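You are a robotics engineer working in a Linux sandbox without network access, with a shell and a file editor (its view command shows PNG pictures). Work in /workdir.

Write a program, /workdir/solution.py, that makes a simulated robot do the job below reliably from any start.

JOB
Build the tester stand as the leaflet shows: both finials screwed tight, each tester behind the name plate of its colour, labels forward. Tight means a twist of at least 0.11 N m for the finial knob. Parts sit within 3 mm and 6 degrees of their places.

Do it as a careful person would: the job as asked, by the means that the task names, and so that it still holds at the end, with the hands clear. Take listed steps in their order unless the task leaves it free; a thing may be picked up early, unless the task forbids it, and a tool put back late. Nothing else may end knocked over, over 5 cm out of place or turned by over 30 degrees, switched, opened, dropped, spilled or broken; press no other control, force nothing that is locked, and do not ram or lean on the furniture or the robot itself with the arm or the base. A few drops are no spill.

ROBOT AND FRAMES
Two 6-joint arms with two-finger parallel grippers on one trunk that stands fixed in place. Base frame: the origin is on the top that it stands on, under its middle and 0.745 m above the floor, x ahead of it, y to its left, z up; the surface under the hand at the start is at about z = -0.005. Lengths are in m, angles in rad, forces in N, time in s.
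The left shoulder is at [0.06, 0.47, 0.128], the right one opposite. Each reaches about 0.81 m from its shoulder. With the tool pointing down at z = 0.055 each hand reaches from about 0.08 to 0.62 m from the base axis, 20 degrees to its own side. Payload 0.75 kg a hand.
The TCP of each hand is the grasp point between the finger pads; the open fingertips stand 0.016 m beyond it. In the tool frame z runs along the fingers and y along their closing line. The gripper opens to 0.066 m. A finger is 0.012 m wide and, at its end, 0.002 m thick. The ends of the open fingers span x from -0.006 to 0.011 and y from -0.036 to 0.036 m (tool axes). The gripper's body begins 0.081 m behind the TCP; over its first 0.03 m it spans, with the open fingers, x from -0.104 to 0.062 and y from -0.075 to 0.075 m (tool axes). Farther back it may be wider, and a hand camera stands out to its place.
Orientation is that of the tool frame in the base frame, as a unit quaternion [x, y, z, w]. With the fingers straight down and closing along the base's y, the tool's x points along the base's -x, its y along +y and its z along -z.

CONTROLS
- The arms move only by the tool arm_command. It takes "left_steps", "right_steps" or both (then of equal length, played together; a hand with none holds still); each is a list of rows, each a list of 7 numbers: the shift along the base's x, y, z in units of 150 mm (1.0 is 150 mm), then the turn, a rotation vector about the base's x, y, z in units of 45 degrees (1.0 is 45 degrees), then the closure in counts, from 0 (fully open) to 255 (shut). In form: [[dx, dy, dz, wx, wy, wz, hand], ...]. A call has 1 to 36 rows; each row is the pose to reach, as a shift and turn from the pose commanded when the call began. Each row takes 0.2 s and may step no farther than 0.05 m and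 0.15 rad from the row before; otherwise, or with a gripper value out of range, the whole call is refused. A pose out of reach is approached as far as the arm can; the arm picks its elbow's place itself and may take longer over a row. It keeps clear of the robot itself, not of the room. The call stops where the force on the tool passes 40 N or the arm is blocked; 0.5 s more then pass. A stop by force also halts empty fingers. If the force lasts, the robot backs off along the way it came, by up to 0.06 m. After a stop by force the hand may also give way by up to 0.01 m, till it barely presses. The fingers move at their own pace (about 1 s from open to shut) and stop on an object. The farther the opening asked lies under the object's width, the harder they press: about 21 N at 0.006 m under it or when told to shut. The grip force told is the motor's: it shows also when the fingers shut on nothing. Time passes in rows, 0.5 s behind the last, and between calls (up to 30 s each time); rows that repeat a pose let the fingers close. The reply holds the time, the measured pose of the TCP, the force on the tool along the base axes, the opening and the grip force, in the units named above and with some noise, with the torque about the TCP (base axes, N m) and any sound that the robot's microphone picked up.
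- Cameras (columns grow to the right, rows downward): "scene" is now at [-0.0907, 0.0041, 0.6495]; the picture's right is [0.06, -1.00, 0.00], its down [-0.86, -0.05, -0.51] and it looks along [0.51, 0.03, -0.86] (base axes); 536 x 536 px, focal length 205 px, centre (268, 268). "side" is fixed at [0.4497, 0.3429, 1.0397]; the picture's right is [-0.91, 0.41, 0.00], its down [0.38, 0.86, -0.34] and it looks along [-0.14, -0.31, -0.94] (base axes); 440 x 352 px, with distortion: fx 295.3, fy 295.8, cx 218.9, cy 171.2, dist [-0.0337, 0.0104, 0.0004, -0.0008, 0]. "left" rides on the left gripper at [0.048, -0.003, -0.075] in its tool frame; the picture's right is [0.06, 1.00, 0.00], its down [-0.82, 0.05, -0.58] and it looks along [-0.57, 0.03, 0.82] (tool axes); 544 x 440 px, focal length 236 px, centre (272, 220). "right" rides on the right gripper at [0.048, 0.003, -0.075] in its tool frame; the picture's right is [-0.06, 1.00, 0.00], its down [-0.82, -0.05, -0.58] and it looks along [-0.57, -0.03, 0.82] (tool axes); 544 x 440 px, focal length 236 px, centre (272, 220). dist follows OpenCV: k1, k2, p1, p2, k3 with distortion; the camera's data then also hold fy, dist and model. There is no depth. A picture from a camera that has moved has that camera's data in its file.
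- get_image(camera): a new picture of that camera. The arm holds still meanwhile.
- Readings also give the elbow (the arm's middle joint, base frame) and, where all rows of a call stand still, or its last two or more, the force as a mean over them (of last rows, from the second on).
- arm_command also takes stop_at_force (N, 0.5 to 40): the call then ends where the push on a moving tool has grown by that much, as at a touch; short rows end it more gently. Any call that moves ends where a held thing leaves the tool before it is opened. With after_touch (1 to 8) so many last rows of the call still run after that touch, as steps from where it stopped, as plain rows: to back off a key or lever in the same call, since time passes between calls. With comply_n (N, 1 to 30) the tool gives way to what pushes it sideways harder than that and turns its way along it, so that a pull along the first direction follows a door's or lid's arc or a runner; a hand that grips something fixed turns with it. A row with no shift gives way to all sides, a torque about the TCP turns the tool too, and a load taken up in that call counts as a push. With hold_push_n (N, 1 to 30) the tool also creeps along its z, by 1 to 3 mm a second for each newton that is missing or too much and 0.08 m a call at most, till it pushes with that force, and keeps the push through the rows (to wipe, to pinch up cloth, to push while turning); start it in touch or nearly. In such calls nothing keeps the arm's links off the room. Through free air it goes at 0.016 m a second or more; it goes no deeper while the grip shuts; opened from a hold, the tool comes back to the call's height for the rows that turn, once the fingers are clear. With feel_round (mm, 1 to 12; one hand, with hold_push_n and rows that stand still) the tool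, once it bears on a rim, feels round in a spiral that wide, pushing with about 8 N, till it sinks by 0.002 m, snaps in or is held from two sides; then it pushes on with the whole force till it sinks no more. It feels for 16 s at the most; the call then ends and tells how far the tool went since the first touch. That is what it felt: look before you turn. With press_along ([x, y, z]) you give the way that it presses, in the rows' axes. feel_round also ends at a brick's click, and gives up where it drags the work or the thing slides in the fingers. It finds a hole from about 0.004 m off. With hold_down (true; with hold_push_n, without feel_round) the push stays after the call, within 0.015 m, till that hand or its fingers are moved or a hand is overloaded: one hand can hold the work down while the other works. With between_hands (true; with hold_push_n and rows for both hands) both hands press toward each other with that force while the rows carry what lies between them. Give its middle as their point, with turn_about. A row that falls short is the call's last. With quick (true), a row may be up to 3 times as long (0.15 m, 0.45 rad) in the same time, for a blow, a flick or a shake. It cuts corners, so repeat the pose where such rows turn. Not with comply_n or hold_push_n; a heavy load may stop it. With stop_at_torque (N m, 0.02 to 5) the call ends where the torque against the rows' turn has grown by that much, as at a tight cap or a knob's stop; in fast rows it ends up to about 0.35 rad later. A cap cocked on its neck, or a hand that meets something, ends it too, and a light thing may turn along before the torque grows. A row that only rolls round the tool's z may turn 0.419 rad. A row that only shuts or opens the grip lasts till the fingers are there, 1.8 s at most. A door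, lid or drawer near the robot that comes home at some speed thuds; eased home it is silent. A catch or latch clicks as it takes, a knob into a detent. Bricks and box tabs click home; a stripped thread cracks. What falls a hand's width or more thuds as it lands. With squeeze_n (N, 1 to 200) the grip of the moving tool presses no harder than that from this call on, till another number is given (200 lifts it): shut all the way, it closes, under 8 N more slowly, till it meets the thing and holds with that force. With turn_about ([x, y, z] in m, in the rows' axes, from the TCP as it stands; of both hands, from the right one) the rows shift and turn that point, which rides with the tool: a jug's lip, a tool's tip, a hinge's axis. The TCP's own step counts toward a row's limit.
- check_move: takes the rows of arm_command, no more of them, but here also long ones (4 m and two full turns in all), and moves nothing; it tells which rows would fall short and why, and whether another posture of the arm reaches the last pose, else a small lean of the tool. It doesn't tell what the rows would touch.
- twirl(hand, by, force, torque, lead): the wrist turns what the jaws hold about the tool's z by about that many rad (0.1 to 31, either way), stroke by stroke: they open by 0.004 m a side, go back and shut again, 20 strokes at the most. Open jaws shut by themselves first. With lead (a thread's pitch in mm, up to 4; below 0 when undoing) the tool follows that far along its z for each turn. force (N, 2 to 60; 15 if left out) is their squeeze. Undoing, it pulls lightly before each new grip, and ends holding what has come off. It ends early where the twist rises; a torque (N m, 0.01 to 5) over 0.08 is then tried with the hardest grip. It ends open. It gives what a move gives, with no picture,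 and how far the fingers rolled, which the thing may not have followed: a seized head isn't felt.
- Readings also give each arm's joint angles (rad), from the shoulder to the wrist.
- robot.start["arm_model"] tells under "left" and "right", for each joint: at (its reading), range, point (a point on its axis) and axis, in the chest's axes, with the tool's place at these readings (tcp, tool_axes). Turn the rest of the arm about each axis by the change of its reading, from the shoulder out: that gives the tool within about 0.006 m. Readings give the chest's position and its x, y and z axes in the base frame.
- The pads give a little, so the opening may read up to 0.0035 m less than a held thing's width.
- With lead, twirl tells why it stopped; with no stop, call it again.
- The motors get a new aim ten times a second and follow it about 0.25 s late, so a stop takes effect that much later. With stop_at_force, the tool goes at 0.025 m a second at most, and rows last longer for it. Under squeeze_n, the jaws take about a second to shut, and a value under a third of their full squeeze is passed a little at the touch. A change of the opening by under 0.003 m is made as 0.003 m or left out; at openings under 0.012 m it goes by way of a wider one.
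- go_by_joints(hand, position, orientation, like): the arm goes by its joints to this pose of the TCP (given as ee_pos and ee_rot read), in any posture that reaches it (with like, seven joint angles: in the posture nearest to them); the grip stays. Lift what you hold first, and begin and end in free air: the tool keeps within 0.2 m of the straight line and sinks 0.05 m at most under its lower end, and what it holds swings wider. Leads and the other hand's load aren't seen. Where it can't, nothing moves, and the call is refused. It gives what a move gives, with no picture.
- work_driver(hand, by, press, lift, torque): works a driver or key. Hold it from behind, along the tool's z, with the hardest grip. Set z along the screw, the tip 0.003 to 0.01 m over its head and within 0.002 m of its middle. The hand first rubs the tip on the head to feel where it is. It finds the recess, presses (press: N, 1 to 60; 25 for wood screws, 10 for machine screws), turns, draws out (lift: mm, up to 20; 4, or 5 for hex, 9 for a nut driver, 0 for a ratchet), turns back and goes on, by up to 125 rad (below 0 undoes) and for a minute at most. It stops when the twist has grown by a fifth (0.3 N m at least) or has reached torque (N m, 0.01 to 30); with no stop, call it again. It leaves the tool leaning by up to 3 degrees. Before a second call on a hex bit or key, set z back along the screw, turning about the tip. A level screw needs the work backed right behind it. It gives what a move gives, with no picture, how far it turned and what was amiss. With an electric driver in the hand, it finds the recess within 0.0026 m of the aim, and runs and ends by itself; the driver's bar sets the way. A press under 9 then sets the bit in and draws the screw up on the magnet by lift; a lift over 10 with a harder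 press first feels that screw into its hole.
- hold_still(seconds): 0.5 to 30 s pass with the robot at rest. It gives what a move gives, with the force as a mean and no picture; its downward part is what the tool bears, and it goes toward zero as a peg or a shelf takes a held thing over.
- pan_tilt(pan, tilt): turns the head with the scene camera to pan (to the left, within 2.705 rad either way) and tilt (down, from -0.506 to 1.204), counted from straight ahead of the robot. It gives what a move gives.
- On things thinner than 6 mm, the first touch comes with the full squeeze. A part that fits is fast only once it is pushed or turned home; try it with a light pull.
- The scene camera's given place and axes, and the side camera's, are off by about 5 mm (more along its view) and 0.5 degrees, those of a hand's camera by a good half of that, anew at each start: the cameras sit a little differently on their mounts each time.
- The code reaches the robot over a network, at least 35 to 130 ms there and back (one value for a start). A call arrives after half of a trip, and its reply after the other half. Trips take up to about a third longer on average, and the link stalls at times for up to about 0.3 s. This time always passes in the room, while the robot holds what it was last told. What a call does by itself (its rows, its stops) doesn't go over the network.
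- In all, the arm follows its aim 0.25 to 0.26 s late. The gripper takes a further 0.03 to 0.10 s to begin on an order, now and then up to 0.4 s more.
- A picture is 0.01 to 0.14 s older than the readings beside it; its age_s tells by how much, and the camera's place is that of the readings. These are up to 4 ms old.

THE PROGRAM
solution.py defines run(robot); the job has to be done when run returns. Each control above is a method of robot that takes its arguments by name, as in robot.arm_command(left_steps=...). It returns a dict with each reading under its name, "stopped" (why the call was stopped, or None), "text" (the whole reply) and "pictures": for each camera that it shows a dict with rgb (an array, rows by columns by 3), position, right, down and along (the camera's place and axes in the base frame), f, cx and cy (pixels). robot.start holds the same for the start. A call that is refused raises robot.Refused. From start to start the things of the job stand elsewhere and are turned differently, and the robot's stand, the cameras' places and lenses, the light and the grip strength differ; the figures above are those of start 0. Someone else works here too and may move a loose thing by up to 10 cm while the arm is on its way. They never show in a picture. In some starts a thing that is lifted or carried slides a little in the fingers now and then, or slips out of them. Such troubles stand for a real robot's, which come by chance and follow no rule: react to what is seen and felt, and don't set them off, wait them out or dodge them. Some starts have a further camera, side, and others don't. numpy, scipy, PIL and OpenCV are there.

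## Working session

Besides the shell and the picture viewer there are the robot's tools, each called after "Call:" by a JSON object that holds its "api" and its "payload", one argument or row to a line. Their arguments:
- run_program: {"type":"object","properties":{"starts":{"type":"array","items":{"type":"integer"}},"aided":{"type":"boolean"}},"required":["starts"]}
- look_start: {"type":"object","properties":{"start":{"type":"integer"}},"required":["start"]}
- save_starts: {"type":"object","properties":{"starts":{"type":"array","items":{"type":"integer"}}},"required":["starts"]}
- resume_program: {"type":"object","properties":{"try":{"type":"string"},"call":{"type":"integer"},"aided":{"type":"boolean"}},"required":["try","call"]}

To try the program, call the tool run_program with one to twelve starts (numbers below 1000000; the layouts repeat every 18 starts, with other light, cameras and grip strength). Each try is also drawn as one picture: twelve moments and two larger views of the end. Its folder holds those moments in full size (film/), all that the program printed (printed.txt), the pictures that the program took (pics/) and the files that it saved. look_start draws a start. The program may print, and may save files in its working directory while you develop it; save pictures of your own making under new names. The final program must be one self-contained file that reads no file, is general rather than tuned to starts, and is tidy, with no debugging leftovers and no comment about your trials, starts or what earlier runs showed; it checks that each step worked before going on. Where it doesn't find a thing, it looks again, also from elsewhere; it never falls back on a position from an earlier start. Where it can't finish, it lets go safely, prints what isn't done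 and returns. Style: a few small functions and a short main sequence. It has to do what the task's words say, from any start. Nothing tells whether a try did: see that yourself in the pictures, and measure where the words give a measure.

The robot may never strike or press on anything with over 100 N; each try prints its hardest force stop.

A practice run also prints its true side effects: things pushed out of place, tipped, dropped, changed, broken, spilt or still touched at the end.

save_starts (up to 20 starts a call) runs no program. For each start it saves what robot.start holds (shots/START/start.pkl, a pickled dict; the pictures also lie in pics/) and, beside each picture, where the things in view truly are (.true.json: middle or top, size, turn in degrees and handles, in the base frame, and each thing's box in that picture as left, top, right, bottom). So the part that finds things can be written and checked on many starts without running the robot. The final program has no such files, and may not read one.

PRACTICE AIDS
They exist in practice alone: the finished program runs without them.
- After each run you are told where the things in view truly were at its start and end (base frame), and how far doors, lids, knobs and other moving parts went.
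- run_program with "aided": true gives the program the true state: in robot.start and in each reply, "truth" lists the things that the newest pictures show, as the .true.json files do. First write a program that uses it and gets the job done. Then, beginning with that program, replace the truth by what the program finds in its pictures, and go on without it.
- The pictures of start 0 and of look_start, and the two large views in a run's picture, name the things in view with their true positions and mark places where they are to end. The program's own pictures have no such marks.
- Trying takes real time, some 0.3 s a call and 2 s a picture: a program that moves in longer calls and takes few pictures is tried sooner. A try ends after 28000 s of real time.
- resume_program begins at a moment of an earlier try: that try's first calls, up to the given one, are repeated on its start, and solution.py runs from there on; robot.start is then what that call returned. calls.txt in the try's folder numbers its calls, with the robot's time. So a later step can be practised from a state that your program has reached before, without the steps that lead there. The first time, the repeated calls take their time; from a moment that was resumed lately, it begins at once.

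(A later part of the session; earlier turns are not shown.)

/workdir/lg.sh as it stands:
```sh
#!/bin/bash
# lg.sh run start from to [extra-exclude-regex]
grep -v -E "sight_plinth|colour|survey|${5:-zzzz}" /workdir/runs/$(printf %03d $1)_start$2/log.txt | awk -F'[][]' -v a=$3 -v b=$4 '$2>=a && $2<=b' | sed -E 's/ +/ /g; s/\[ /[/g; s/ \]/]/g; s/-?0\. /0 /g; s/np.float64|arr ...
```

View /workdir/runs/022_start23/film.png

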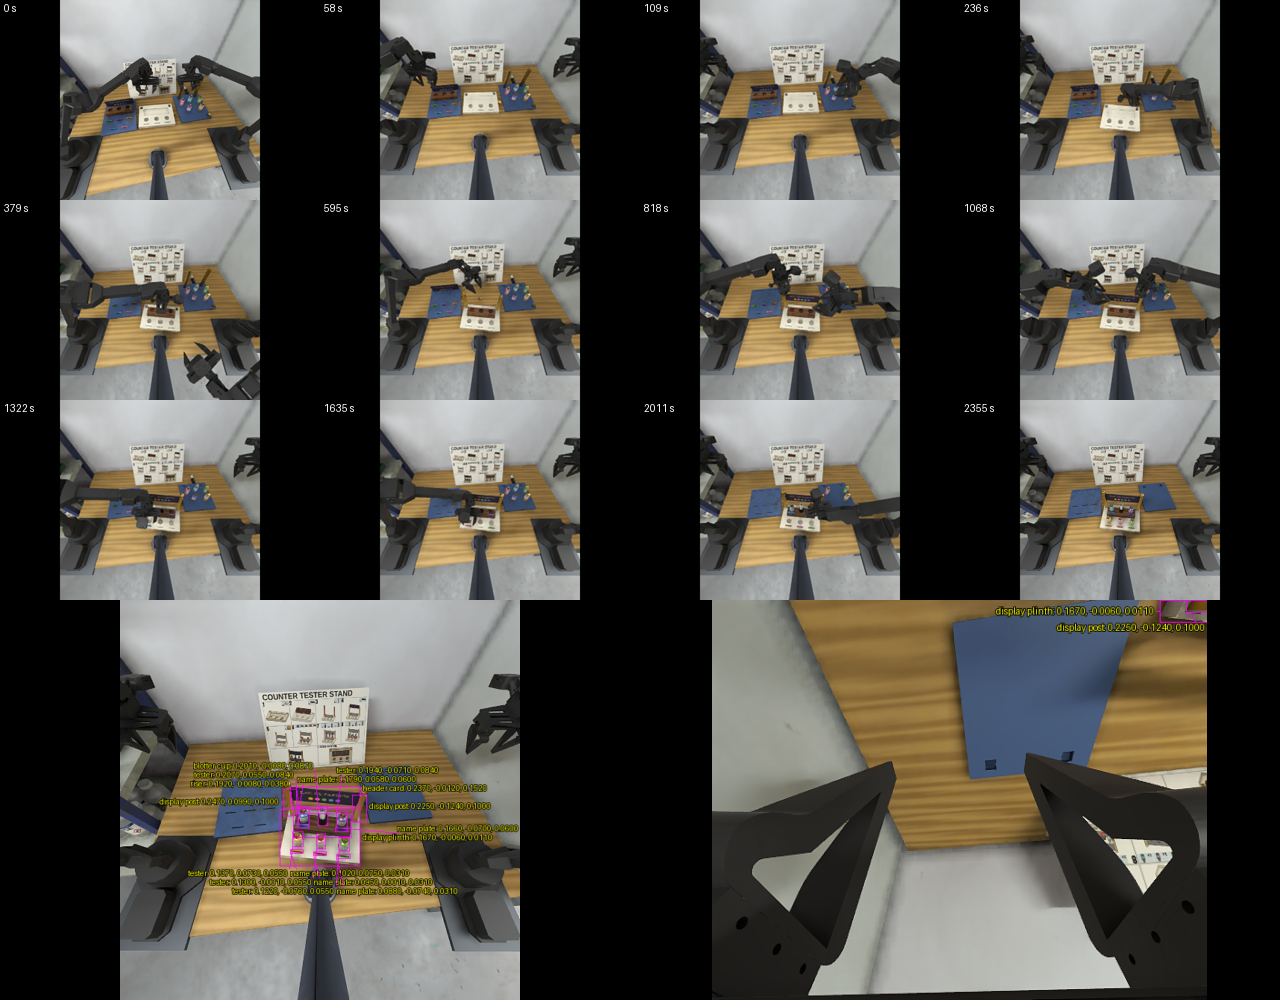

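```bash
cd /workdir && W=140 ./lg.sh 22 19 463 474; echo; W=140 ./lg.sh 22 19 735 778 "fit .*PLINTH"; grep "^\[778\].*colour" runs/022_start19/log.txt
```

```text
[464] fit 289 track PLINTH q 0.82 n 128 [-0.17 -0.04 0.12 0 0 0.01]
[464] fit 290 align PLINTH q 0.77 n 61 [0.35 0.67 -1.14 -0.04 0.04 -0.05]
[464] fit 291 track POST q 0.59 n 161 [-0.49 0.16 -0.01 0.54 1.46 -0.]
[464] fit 292 confirm FINIAL q 0.57 n 74 [0.45 0.34 0.83 0 0 -0.]
[464] plan finial of the right post 10 2 0.1
[464] move right ((0, 0, 13), 0, 24, 0) 0.04 0.1 [225.5 -188.3 187.48] 1.0
[467] fit 293 confirm FINIAL q 0.64 n 50 [-0.56 0.16 0.01 0.62 -0.03 0.]
[472] at grip [0.15 -0.6 0.64 -0.17 -0.03 0.22]
[473] gripped finial of the right post 24.1 [-0.43 -1.13 0.21 -0.26 0.11 0.33]
[474] REPLY arm_command stopped in row 6 (right hand): the held thing left the tool; the commanded pose is now the measured one []
[474] TROUBLE the right arm did not get there (stopped in row 6 (right hand): the held thing left the tool; the commanded pose is now the me

[737] at grip [1.06 -0.51 -0.15 -0.22 -0.78 -0.27]
[738] gripped purple plate 38.8 [1.16 -0.51 -0.25 -0.22 -0.78 -0.27]
[745] fit 386 track RISER q 0.79 n 718 [-0.2 0.14 0 0 0 0.]
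[745] HELD purple plate | name plate [63.1 3.9 85.] tilt 1 err [-0.2 -0.2 1.] yaw err -0.6
[750] hover [-0.18 0.08 14.34 -0.16 0.27 0.17]
[751] sink 5 [-0.7 -0.1 -4.2] [-0.2, 0.6, 1.9]
[752] sink 10 [-0.3 1. -8.1] [2.4, 0.7, 2.4]
[753] sink 15 [-0.2 0.6 -13.6] [2.0, 0.1, 3.5]
[754] sink 20 [-0.3 0.7 -14.1] [-0.7, -5.3, 15.0]
[757] fit 391 track RISER q 0.77 n 561 [0.06 0.05 0 0 0 0.]
[757] HELD purple plate | name plate [63.1 4.9 49.] tilt 0 err [0.7 0.2 -12.2] yaw err -0.3
[757] down purple plate aside 6.5 above -9.1 [6.5 -0.13 -10.12 0.24 -29.18 -0.2]
[760] fit 396 track RISER q 0.78 n 660 [-0.08 0.05 0 0 0 0.]
[760] HELD purple plate | name plate [61.1 3.9 97.] tilt 0 err [-0.7 1.9 -6.6] yaw err -0.8
[767] hover [0 0.4 13.84 -0.19 -0.32 0.15]
[768] sink 5 [0.1 1.4 -4.2] [-2.2, -0.4, 3.7]
[769] sink 10 [-0.3 1.7 -8.9] [-1.7, 1.0, 3.9]
[770] sink 15 [-0.3 1.9 -11.1] [-1.9, -3.3, 10.2]
[773] fit 401 track RISER q 0.77 n 531 [-0.19 -0.13 0 0 0 -0.]
[773] HELD purple plate | name plate [62.2 4.8 58.] tilt 17 err [0.4 0.6 -4.4] yaw err 0.3
[773] down purple plate aside 1.0 above 5.5 [-0.66 0.84 5.02 -1.35 3.63 1.29]
[778] fit 406 track RISER q 0.73 n 668 [0.2 0.16 0 0 0 0.]
[778] fit 407 confirm PLATE q 0.30 n 96 [-0.4 1.29 -0.02 0.07 -0.1 0.07]
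[778] TROUBLE the purple plate is not where it should be ['persist', 'persist', 'bring', 'transfer', 'check_resting']
[778]     purple plate colour 0.62 q 0.30 score 0.30 2 [ 158.34 -140.72   41.34] 1.0
```

```bash
cd /workdir && wc -l src/*.py dev.py
```

```text
  162 src/a_geometry.py
   45 src/b_parts.py
  174 src/c_vision.py
   61 src/d_kinematics.py
  202 src/e_arm.py
  101 src/f_cell.py
  172 src/g_finding.py
  122 src/h_survey.py
  176 src/i_planning.py
  285 src/j_handling.py
   45 src/z_main.py
   82 dev.py
 1627 total
```

```bash
cd /workdir && cat src/a_geometry.py src/b_parts.py src/c_vision.py
```

```text
"""Builds the counter tester stand of the leaflet with two arms.

Lengths are in mm and poses are 4 x 4 matrices in the base frame. Things are located by fitting
their outlines to the pictures; the arms are calibrated in the same way against the plinth.
"""
from collections import namedtuple
from contextlib import suppress
from itertools import product

import cv2
import numpy as np
from numpy.linalg import inv, norm
from scipy.optimize import least_squares
from scipy.spatial import ConvexHull
from scipy.spatial.distance import cdist
from scipy.spatial.transform import Rotation

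RNG = np.random.default_rng(0)
DEG = np.pi / 180


class Trouble(Exception):
    """A step did not work out."""


# ---------------------------------------------------------------- poses

def twist(v):
    """The pose with the shift v[:3] and the rotation vector v[3:]."""
    pose = np.eye(4)
    pose[:3, :3] = cv2.Rodrigues(np.array(v[3:], float))[0]
    pose[:3, 3] = v[:3]
    return pose


def untwist(pose):
    return np.r_[pose[:3, 3], Rotation.from_matrix(pose[:3, :3]).as_rotvec()]


def shift(x=0., y=0., z=0.):
    return twist([x, y, z, 0, 0, 0])


def turn(x=0., y=0., z=0.):
    """A turn about one axis, in degrees."""
    return twist([0, 0, 0, x * DEG, y * DEG, z * DEG])


def apply(pose, points):
    return np.asarray(points) @ pose[:3, :3].T + pose[:3, 3]


def difference(to, start):
    """Shift and rotation vector from one pose to another, in base axes."""
    return np.r_[to[:3, 3] - start[:3, 3], untwist(to @ inv(start))[3:]]


def moved(pose, by):
    """The pose after a shift and a turn about its own origin, in base axes."""
    result = twist(by) @ pose
    result[:3, 3] = pose[:3, 3] + by[:3]
    return result


def heading(pose):
    return np.arctan2(pose[1, 0], pose[0, 0]) / DEG


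def level(pose, height):
    """The pose stood upright at this height."""
    return shift(*pose[:2, 3], height) @ turn(z=heading(pose))


def is_upright(pose):
    return pose[2, 2] > 0.95


def unit(v):
    return v / (norm(v, axis=-1, keepdims=True) + 1e-12)


def spread(mm, degrees):
    """How far a pose may be off along and about its three axes."""
    return np.r_[np.broadcast_to(mm, 3), np.broadcast_to(degrees, 3) * DEG] + 1e-5


# ---------------------------------------------------------------- shapes

def box(x, y, z):
    """Corners of a box; each side is given as a range or as a size about zero."""
    return np.array(list(product(*[s if np.ndim(s) else (-s / 2, s / 2) for s in (x, y, z)])), float)


def circle(x, y, z, radius, count=24):
    a = np.arange(count) * 2 * np.pi / count
    return np.c_[x + radius * np.cos(a), y + radius * np.sin(a), np.full(count, z)]


def rectangle(x, y, z, length, width):
    return np.array([(-1, -1, 0), (1, -1, 0), (1, 1, 0), (-1, 1, 0)]) * [length / 2, width / 2, 0] + [x, y, z]


def lathe(*profile):
    return np.vstack([circle(0, 0, z, radius) for radius, z in profile])


def dark_patch(loop, normal=(0, 0, 1)):
    """Edges of a dark patch on a face; the loop runs anticlockwise as seen from outside."""
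    return [(a, b, normal, normal) for a, b in zip(loop, np.roll(loop, -1, axis=0))]


class Shape:
    """Convex pieces, marks on them and inner points (`core`) at which the thing's colour shows.

    An edge is two ends and the normals of its two faces.
    """

    def __init__(self, pieces, core=None, marks=(), sunk=0.):
        edges, self.planes, self.core, self.sunk = [], [], core, sunk
        for points in pieces:
            hull = ConvexHull(points)
            self.planes.append(np.unique(hull.equations.round(4), axis=0))
            normals = hull.equations[:, :3]
            for (face, corner), other in np.ndenumerate(hull.neighbors):
                if face < other and normals[face] @ normals[other] < 0.9999:
                    a, b = points[np.delete(hull.simplices[face], corner)]
                    edges.append((a, b, normals[face], normals[other]))
        self.edges = np.array(edges + list(marks), float)
        self.is_mark = np.arange(len(self.edges)) >= len(edges)
        self.is_sharp = (self.edges[:, 2] * self.edges[:, 3]).sum(1) < 0.3
        points = np.vstack([*pieces] + [np.linspace(a, b, 2 + int(norm(b - a) / 4)) for a, b, *_ in edges])
        self.points = points[np.unique(points // 5, axis=0, return_index=True)[1]]
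        self.middle = (points.min(0) + points.max(0)) / 2
        self.radius = norm(points - self.middle, axis=1).max()

    def distance(self, points):
        """Distance of points from the shape (less than the true one off a corner), negative inside."""
        return np.min([(points @ p[:, :3].T + p[:, 3]).max(1) for p in self.planes], axis=0)

    def hides(self, eye, points, swell):
        """Which points the shape, swollen by so much, hides from the eye."""
        hidden = np.zeros(len(points), bool)
        rays = points - eye
        along = np.clip(rays @ (self.middle - eye) / (rays * rays).sum(1), 0, 1)
        near = norm(eye + rays * along[:, None] - self.middle, axis=1) < self.radius + swell
        for planes in self.planes if near.any() else ():
            rate = rays[near] @ planes[:, :3].T + 1e-9
            meet = (swell - planes[:, :3] @ eye - planes[:, 3]) / rate
            enter, leave = np.where(rate < 0, meet, 0).max(1), np.where(rate > 0, meet, 1).min(1)
            hidden[near] |= enter < leave
        return hidden



def clearance(solids, others, enough):
    """The least gap between two lists of (shape, pose), or `enough` if it is wider."""
    for (a, at), (b, bt) in product(solids, others):
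        if norm(at[:3, :3] @ a.middle + at[:3, 3] - bt[:3, :3] @ b.middle - bt[:3, 3]) < a.radius + b.radius + enough:
            pose = inv(bt) @ at
            if b.distance(apply(pose, [a.middle]))[0] < a.radius + enough:
                enough = min(enough, b.distance(apply(pose, a.points)).min(), a.distance(apply(inv(pose), b.points)).min())
    return enough


# ---------------------------------------------------------------- the parts and the robot's body
# A part's origin is the middle of its foot; its x runs to the right and its front faces -y.

CHAMFER = 1.25


def openings(z, wells, rectangles):
    loops = [circle(x, y, z - CHAMFER, 15.6) for x, y in wells]
    loops += [rectangle(x, y, z - CHAMFER, *size) for x, y, *size in rectangles]
    return [edge for loop in loops for edge in dark_patch(loop)]


PLINTH = Shape([box(260, 176, (0, 32))], sunk=CHAMFER, marks=openings(
    32, [(x, -37) for x in (-75, 0, 75)],
    [(x, -72, 41.1, 3.5) for x in (-75, 0, 75)] + [(x, 70, 18.4, 22.4) for x in (-112, 112)] + [(0, 25, 190.8, 56.8)]))
RISER = Shape([box(190, 56, (0, 36))], box(100, 20, (10, 30)), sunk=CHAMFER, marks=openings(
    36, [(x, 8) for x in (-64, 0, 64)], [(x, -19.5, 41.1, 3.5) for x in (-64, 64)]))
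POST = Shape([box(18, 22, (0, 189)), lathe((2, 189), (2, 197))], box(8, 12, (90, 170)), marks=[
    edge for side in (turn(y=90), turn(z=180) @ turn(y=90))
    for edge in dark_patch(apply(side, rectangle(-152.5, 0, 9, 73, 4)), side[:3, 2])])
HEADER = Shape([box(214, 3, (0, 72))], box(190, 0, (20, 66)))
PLATE = Shape([box(40, 3, (0, 28))], box(33, 0, (14, 25)))
FINIAL = Shape([lathe((11.9, 0), (11.9, 13), (10.25, 16.2), (6.5, 19), (2, 20))], circle(0, 0, 10, 6, 6),
               marks=dark_patch(circle(0, 0, 0, 3, 12)[::-1], (0, 0, -1)))
TESTER = Shape([lathe((15, 0), (15, 60.5), (8, 66)), lathe((9, 66), (9, 77)), lathe((5.9, 77), (5.9, 88))],
               box(14, 14, (12, 56)))
CUP = Shape([lathe((15, 0), (15, 54.5)), lathe((10, 54.5), (10, 94))], box(12, 12, (8, 25)))
ROUND = (FINIAL, TESTER, CUP)
LABEL_SPAN = 70  # degrees from the middle of a tester's label to its edges
MATS = {"left": Shape([box(239, 271, (0, 14))]), "right": Shape([box(238, 260, (0, 14))])}
LEAFLET = Shape([apply(turn(x=-30), box(420, 2, (0, 297)))])
TABLE = Shape([box(1216, 792, (-2, 0))])
WALLS = Shape([box((615, 700), 900, (0, 900)), box((-700, -630), 900, (0, 900)), box(1400, (400, 500), (0, 900))])
UNEXPLORED = Shape([box((120, 620), (-400, 400), (0, 200)), box((300, 620), (-560, 0), (0, 200)), box((530, 800), 900, (0, 280))])
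POLE = Shape([lathe((50, -20), (50, 55)), np.vstack([circle(15, 0, 40, 28), circle(-110, 0, 650, 28)])])

FINGER = Shape([np.array([(7.7, 0, 16), (7.7, 2, 16), (-3.5, 0, 12), (-3.5, 2, 12), (13, 0, -10), (-10, 0, -12), (-22, 5, -58),
                          (-24, 24, -54), (22, 8, -67), (27, 31, -52), *box(44, (8, 28), (-81, -80))])])
PALM = Shape([box(48, 150, (-104, -81)), box((-104, -20), 46, (-138, -88)), box((20, 62), 26, (-102, -68)),
              box(56, 68, (-215, -100))])
LOWER_LINK = Shape([box((-320, 25), 64, 56)])
UPPER_LINK = Shape([np.vstack([lathe((28, 100), (28, 320)), box((40, 85), 90, (275, 325))])])
ARM_BASE = Shape([box((-200, 104), 208, (-20, 20)), lathe((90, 20), (90, 90), (60, 160))])

# ---------------------------------------------------------------- pictures

PIXEL_ERROR, MODEL_ERROR = 0.4, 0.3


class View:
    """A picture with its camera's pose and the parts of the robot that may be in the way."""

    def __init__(self, picture, pose, screens=()):
        self.pose, self.screens = pose, list(screens)
        self.focal, self.centre = picture["f"], np.array([picture["cx"], picture["cy"]]) - 0.5
        self.rgb = cv2.GaussianBlur(np.asarray(picture["rgb"], np.float32), (0, 0), 0.7)
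        self.size = np.array(self.rgb.shape[1::-1])
        self.tone = np.log(self.rgb + 40)
        dx, dy = (cv2.Sobel(self.tone, -1, *order) / 8 for order in ((1, 0), (0, 1)))
        doubled = np.dstack([(dx * dx - dy * dy).sum(2), (2 * dx * dy).sum(2)])
        doubled /= (dx * dx + dy * dy).sum(2, keepdims=True) + 0.035 ** 2
        self.edge_fields = {blur: cv2.GaussianBlur(doubled, (0, 0), blur) for blur in (0.7, 1.5, 3, 5)}

    def correct(self, pose):
        self.screens = [(shape, pose @ inv(self.pose) @ at) for shape, at in self.screens]
        self.pose = pose

    def project(self, points):
        local = (points - self.pose[:3, 3]) @ self.pose[:3, :3]
        return local[..., :2] / np.maximum(local[..., 2:], 1e-3) * self.focal + self.centre

    def sees(self, points, screens):
        """Which points lie in the picture and behind none of the (shape, pose) screens."""
        pixels = self.project(points)
        seen = ((pixels > 3) & (pixels < self.size - 4)).all(1)
        points = points + 2.5 * unit(self.pose[:3, 3] - points)
        for shape, pose in self.screens + list(screens):
            back = inv(pose)
            seen[seen] = ~shape.hides(apply(back, self.pose[:3, 3]), apply(back, points[seen]), 1.0)
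        return seen

    def colours(self, points):
        """Hue, saturation and brightness at rows of points."""
        return cv2.split(cv2.cvtColor(sample(self.rgb, self.project(points)) / self.arm.white, cv2.COLOR_RGB2HSV))

    def likeness(self, points, hue):
        """How well each row of points shows this hue, or black if it is None."""
        h, s, v = self.colours(points)
        if hue is None:
            return np.clip((0.4 - v) / 0.15, 0, 1).mean(1)
        return (np.clip(s / 0.3, 0, 1) * np.exp(-(((h - hue + 180) % 360 - 180) / 30) ** 4)).mean(1)


def sample(image, pixels):
    return cv2.remap(image, pixels.astype(np.float32), None, cv2.INTER_LINEAR)


class Outline:
    """Points along the edges that a view shows of a shape, and how a twist in `frame` moves them."""

    def __init__(self, view, shape, pose, frame=None, screens=None, most=500):
        eye = apply(inv(pose), view.pose[:3, 3])
        a, b, one, other = shape.edges.transpose(1, 0, 2)
        facing = np.array([(unit(eye - a) * normal).sum(1) for normal in (one, other)])
        shown = (facing.prod(0) < 0) | (facing.min(0) > 0.2 * shape.is_mark) & (shape.is_mark | shape.is_sharp)
        a, along = a[shown], (b - a)[shown]
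        ends = np.r_[0, np.cumsum(norm(unit(a - eye) - unit(a + along - eye), axis=1) * view.focal + 1e-6)]
        places = np.interp(np.arange(1, ends[-1], max(2.5, ends[-1] / most)), ends, np.arange(len(ends)))
        edge = places.astype(int)
        points = a[edge] + along[edge] * (places - edge)[:, None]
        seen = ~shape.hides(eye, points, -0.2 - shape.sunk)
        if screens is not None:
            seen &= view.sees(apply(pose, points), screens)
        points, edge = points[seen], edge[seen]
        self.view, self.is_mark = view, shape.is_mark[shown][edge]
        self.points = apply(pose, points)
        self.pixels = view.project(self.points)
        self.tangent = unit(view.project(apply(pose, points + 0.01 * unit(along[edge]))) - self.pixels)
        self.normal = self.tangent[:, ::-1] * [-1, 1]
        if frame is not None:
            local = apply(inv(frame), self.points)
            self.motion = np.array([view.project(apply(frame @ twist(step), local)) - self.pixels
                                    for step in np.eye(6) * 1e-5]) / 1e-5

    def agreement(self, pixels, blur):
        """For each set of pixels, how many of the points lie there on an edge of their direction."""
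        x, y = self.normal.T
        field = sample(self.view.edge_fields[blur], pixels)
        return field.reshape(len(pixels), -1) @ np.c_[x * x - y * y, 2 * x * y].ravel().astype(np.float32)

    def measure(self, reach):
        """Per point: its motion across the edge and the offset of the picture's edge, in units of
        their error, and a weight. Errors along an outline are alike, so it counts for few points."""
        steps = np.arange(-reach - 0.5, reach + 0.6, 0.25)
        line = self.pixels[:, None] + self.normal[:, None] * steps[:, None]
        profile = sum(sample(self.view.tone, line + k * self.tangent[:, None]) for k in (-1, 0, 1)) / 3
        level = np.exp(profile)
        rise = (level[:, 4:] - level[:, :-4]) / level.mean(1, keepdims=True)
        strength = norm(rise, axis=2) * (~self.is_mark[:, None] | (rise.sum(2) > 0))
        steps = steps[2:-2]
        peak = (strength * np.exp(-0.5 * (steps / reach) ** 2)).argmax(1)
        top = strength[np.arange(len(peak)), peak]
        crest = np.maximum(strength - 0.6 * top[:, None], 1e-9) * (abs(steps - steps[peak, None]) < 1.3)
        weight = top ** 2 / (top ** 2 + 0.05 ** 2) * (abs(steps[peak]) < reach) * min(1, 20 / len(peak))
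        error = np.hypot(PIXEL_ERROR, MODEL_ERROR * self.view.focal / norm(self.points - self.view.pose[:3, 3], axis=1))
        return ((self.motion * self.normal).sum(2) / error).T, crest @ steps / crest.sum(1) / error, weight


class Fit:
    """The pose near a guess at which a shape's edges match the views.

    `slack` tells how far the guess may be off, along and about the axes of `frame`. `quality`
    is the share of the visible edges that the pictures bear out.
    """

    def __init__(self, shape, guess, views, slack, screens=(), frame=None):
        self.shape, self.guess, self.views, self.slack, self.screens = shape, guess, views, slack, screens
        self.frame = guess if frame is None else frame
        self.offset, self.information = np.zeros(6), np.zeros((6, 6))
        self.move(0)
        if self.count:
            self.search()
        for reach in (3, 2, 2):
            if self.count:
                self.refine(reach)
        self.quality = sum(o.agreement(o.pixels[None], 0.7)[0] for o in self.outlines) / (self.count + 10)

    def move(self, by):
        self.offset = self.offset + by
        frame = self.frame @ twist(self.offset)
        self.pose = frame @ inv(self.frame) @ self.guess
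        outlines = [Outline(view, self.shape, self.pose, frame, self.screens) for view in self.views]
        self.outlines = [outline for outline in outlines if len(outline.pixels)]
        self.count = sum(len(outline.pixels) for outline in self.outlines)

    def search(self):
        """Narrows a cloud of random twists down on ever less blurred edges."""
        blur = max(np.median(norm(o.motion.T * self.slack, axis=(0, 2))) for o in self.outlines) / 2
        mean, scatter = np.zeros(6), np.eye(6)
        for level in [b for b in (5, 5, 3, 3, 1.5) if b < blur] + [1.5, 0.7]:
            cloud = mean + RNG.normal(size=(1500 if level > 2 else 400, 6)) @ np.linalg.cholesky(scatter).T
            score = sum(o.agreement(o.pixels + np.tensordot(cloud * self.slack, o.motion, 1), level)
                        for o in self.outlines)
            best = cloud[np.argsort(-score * np.exp(-0.01 * (cloud ** 2).sum(1)))[:25]]
            mean, scatter = best[:8].mean(0), 1.5 * np.cov(best.T) + 1e-6 * np.eye(6)
        self.move(mean * self.slack)

    def refine(self, reach):
        motion, offset, weight = map(np.concatenate, zip(*[o.measure(reach) for o in self.outlines]))
        step = np.zeros(6)
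        for _ in range(5):
            trust = weight / (1 + ((offset - motion @ step) / (0.6 * reach)) ** 2)
            self.information = motion.T @ (motion * trust[:, None])
            step = np.linalg.solve(self.information + np.diag(self.slack ** -2.),
                                   motion.T @ (offset * trust) - self.offset / self.slack ** 2)
        self.move(step)



def grid(reach, step):
    """Level shifts out to a reach along x and y."""
    return np.array(list(product(*[np.arange(-far, far + 1, step) for far in np.broadcast_to(reach, 2)], [0.])))


def sweep(shape, poses, shifts, views, blur, most, screens=(), hues=()):
    """How well the views' edges bear out each pose (rows) after each shift (columns)."""
    middles = np.mean([apply(pose, shape.middle) for pose in poses], axis=0) + shifts
    shown = [(view, view.sees(middles, screens)) for view in views]
    shown = sorted(shown, key=lambda entry: -entry[1].mean() / norm(entry[0].pose[:3, 3] - middles.mean(0)))[:6]
    scores = np.zeros((len(poses), len(shifts)))
    for (view, seen), (score, pose) in product(shown, zip(scores, poses)):
        if seen.any():
            outline = Outline(view, shape, shift(*shifts[seen].mean(0)) @ pose, most=most)
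            pixels = view.project(outline.points + (shifts[seen] - shifts[seen].mean(0))[:, None])
            colour = np.prod([0.2 + view.likeness(apply(pose, shape.core) + shifts[seen, None], hue) for hue in hues], axis=0)
            score[seen] += colour * outline.agreement(pixels, blur) / len(outline.points)
    return scores / (1 + sum(seen for _, seen in shown))
```

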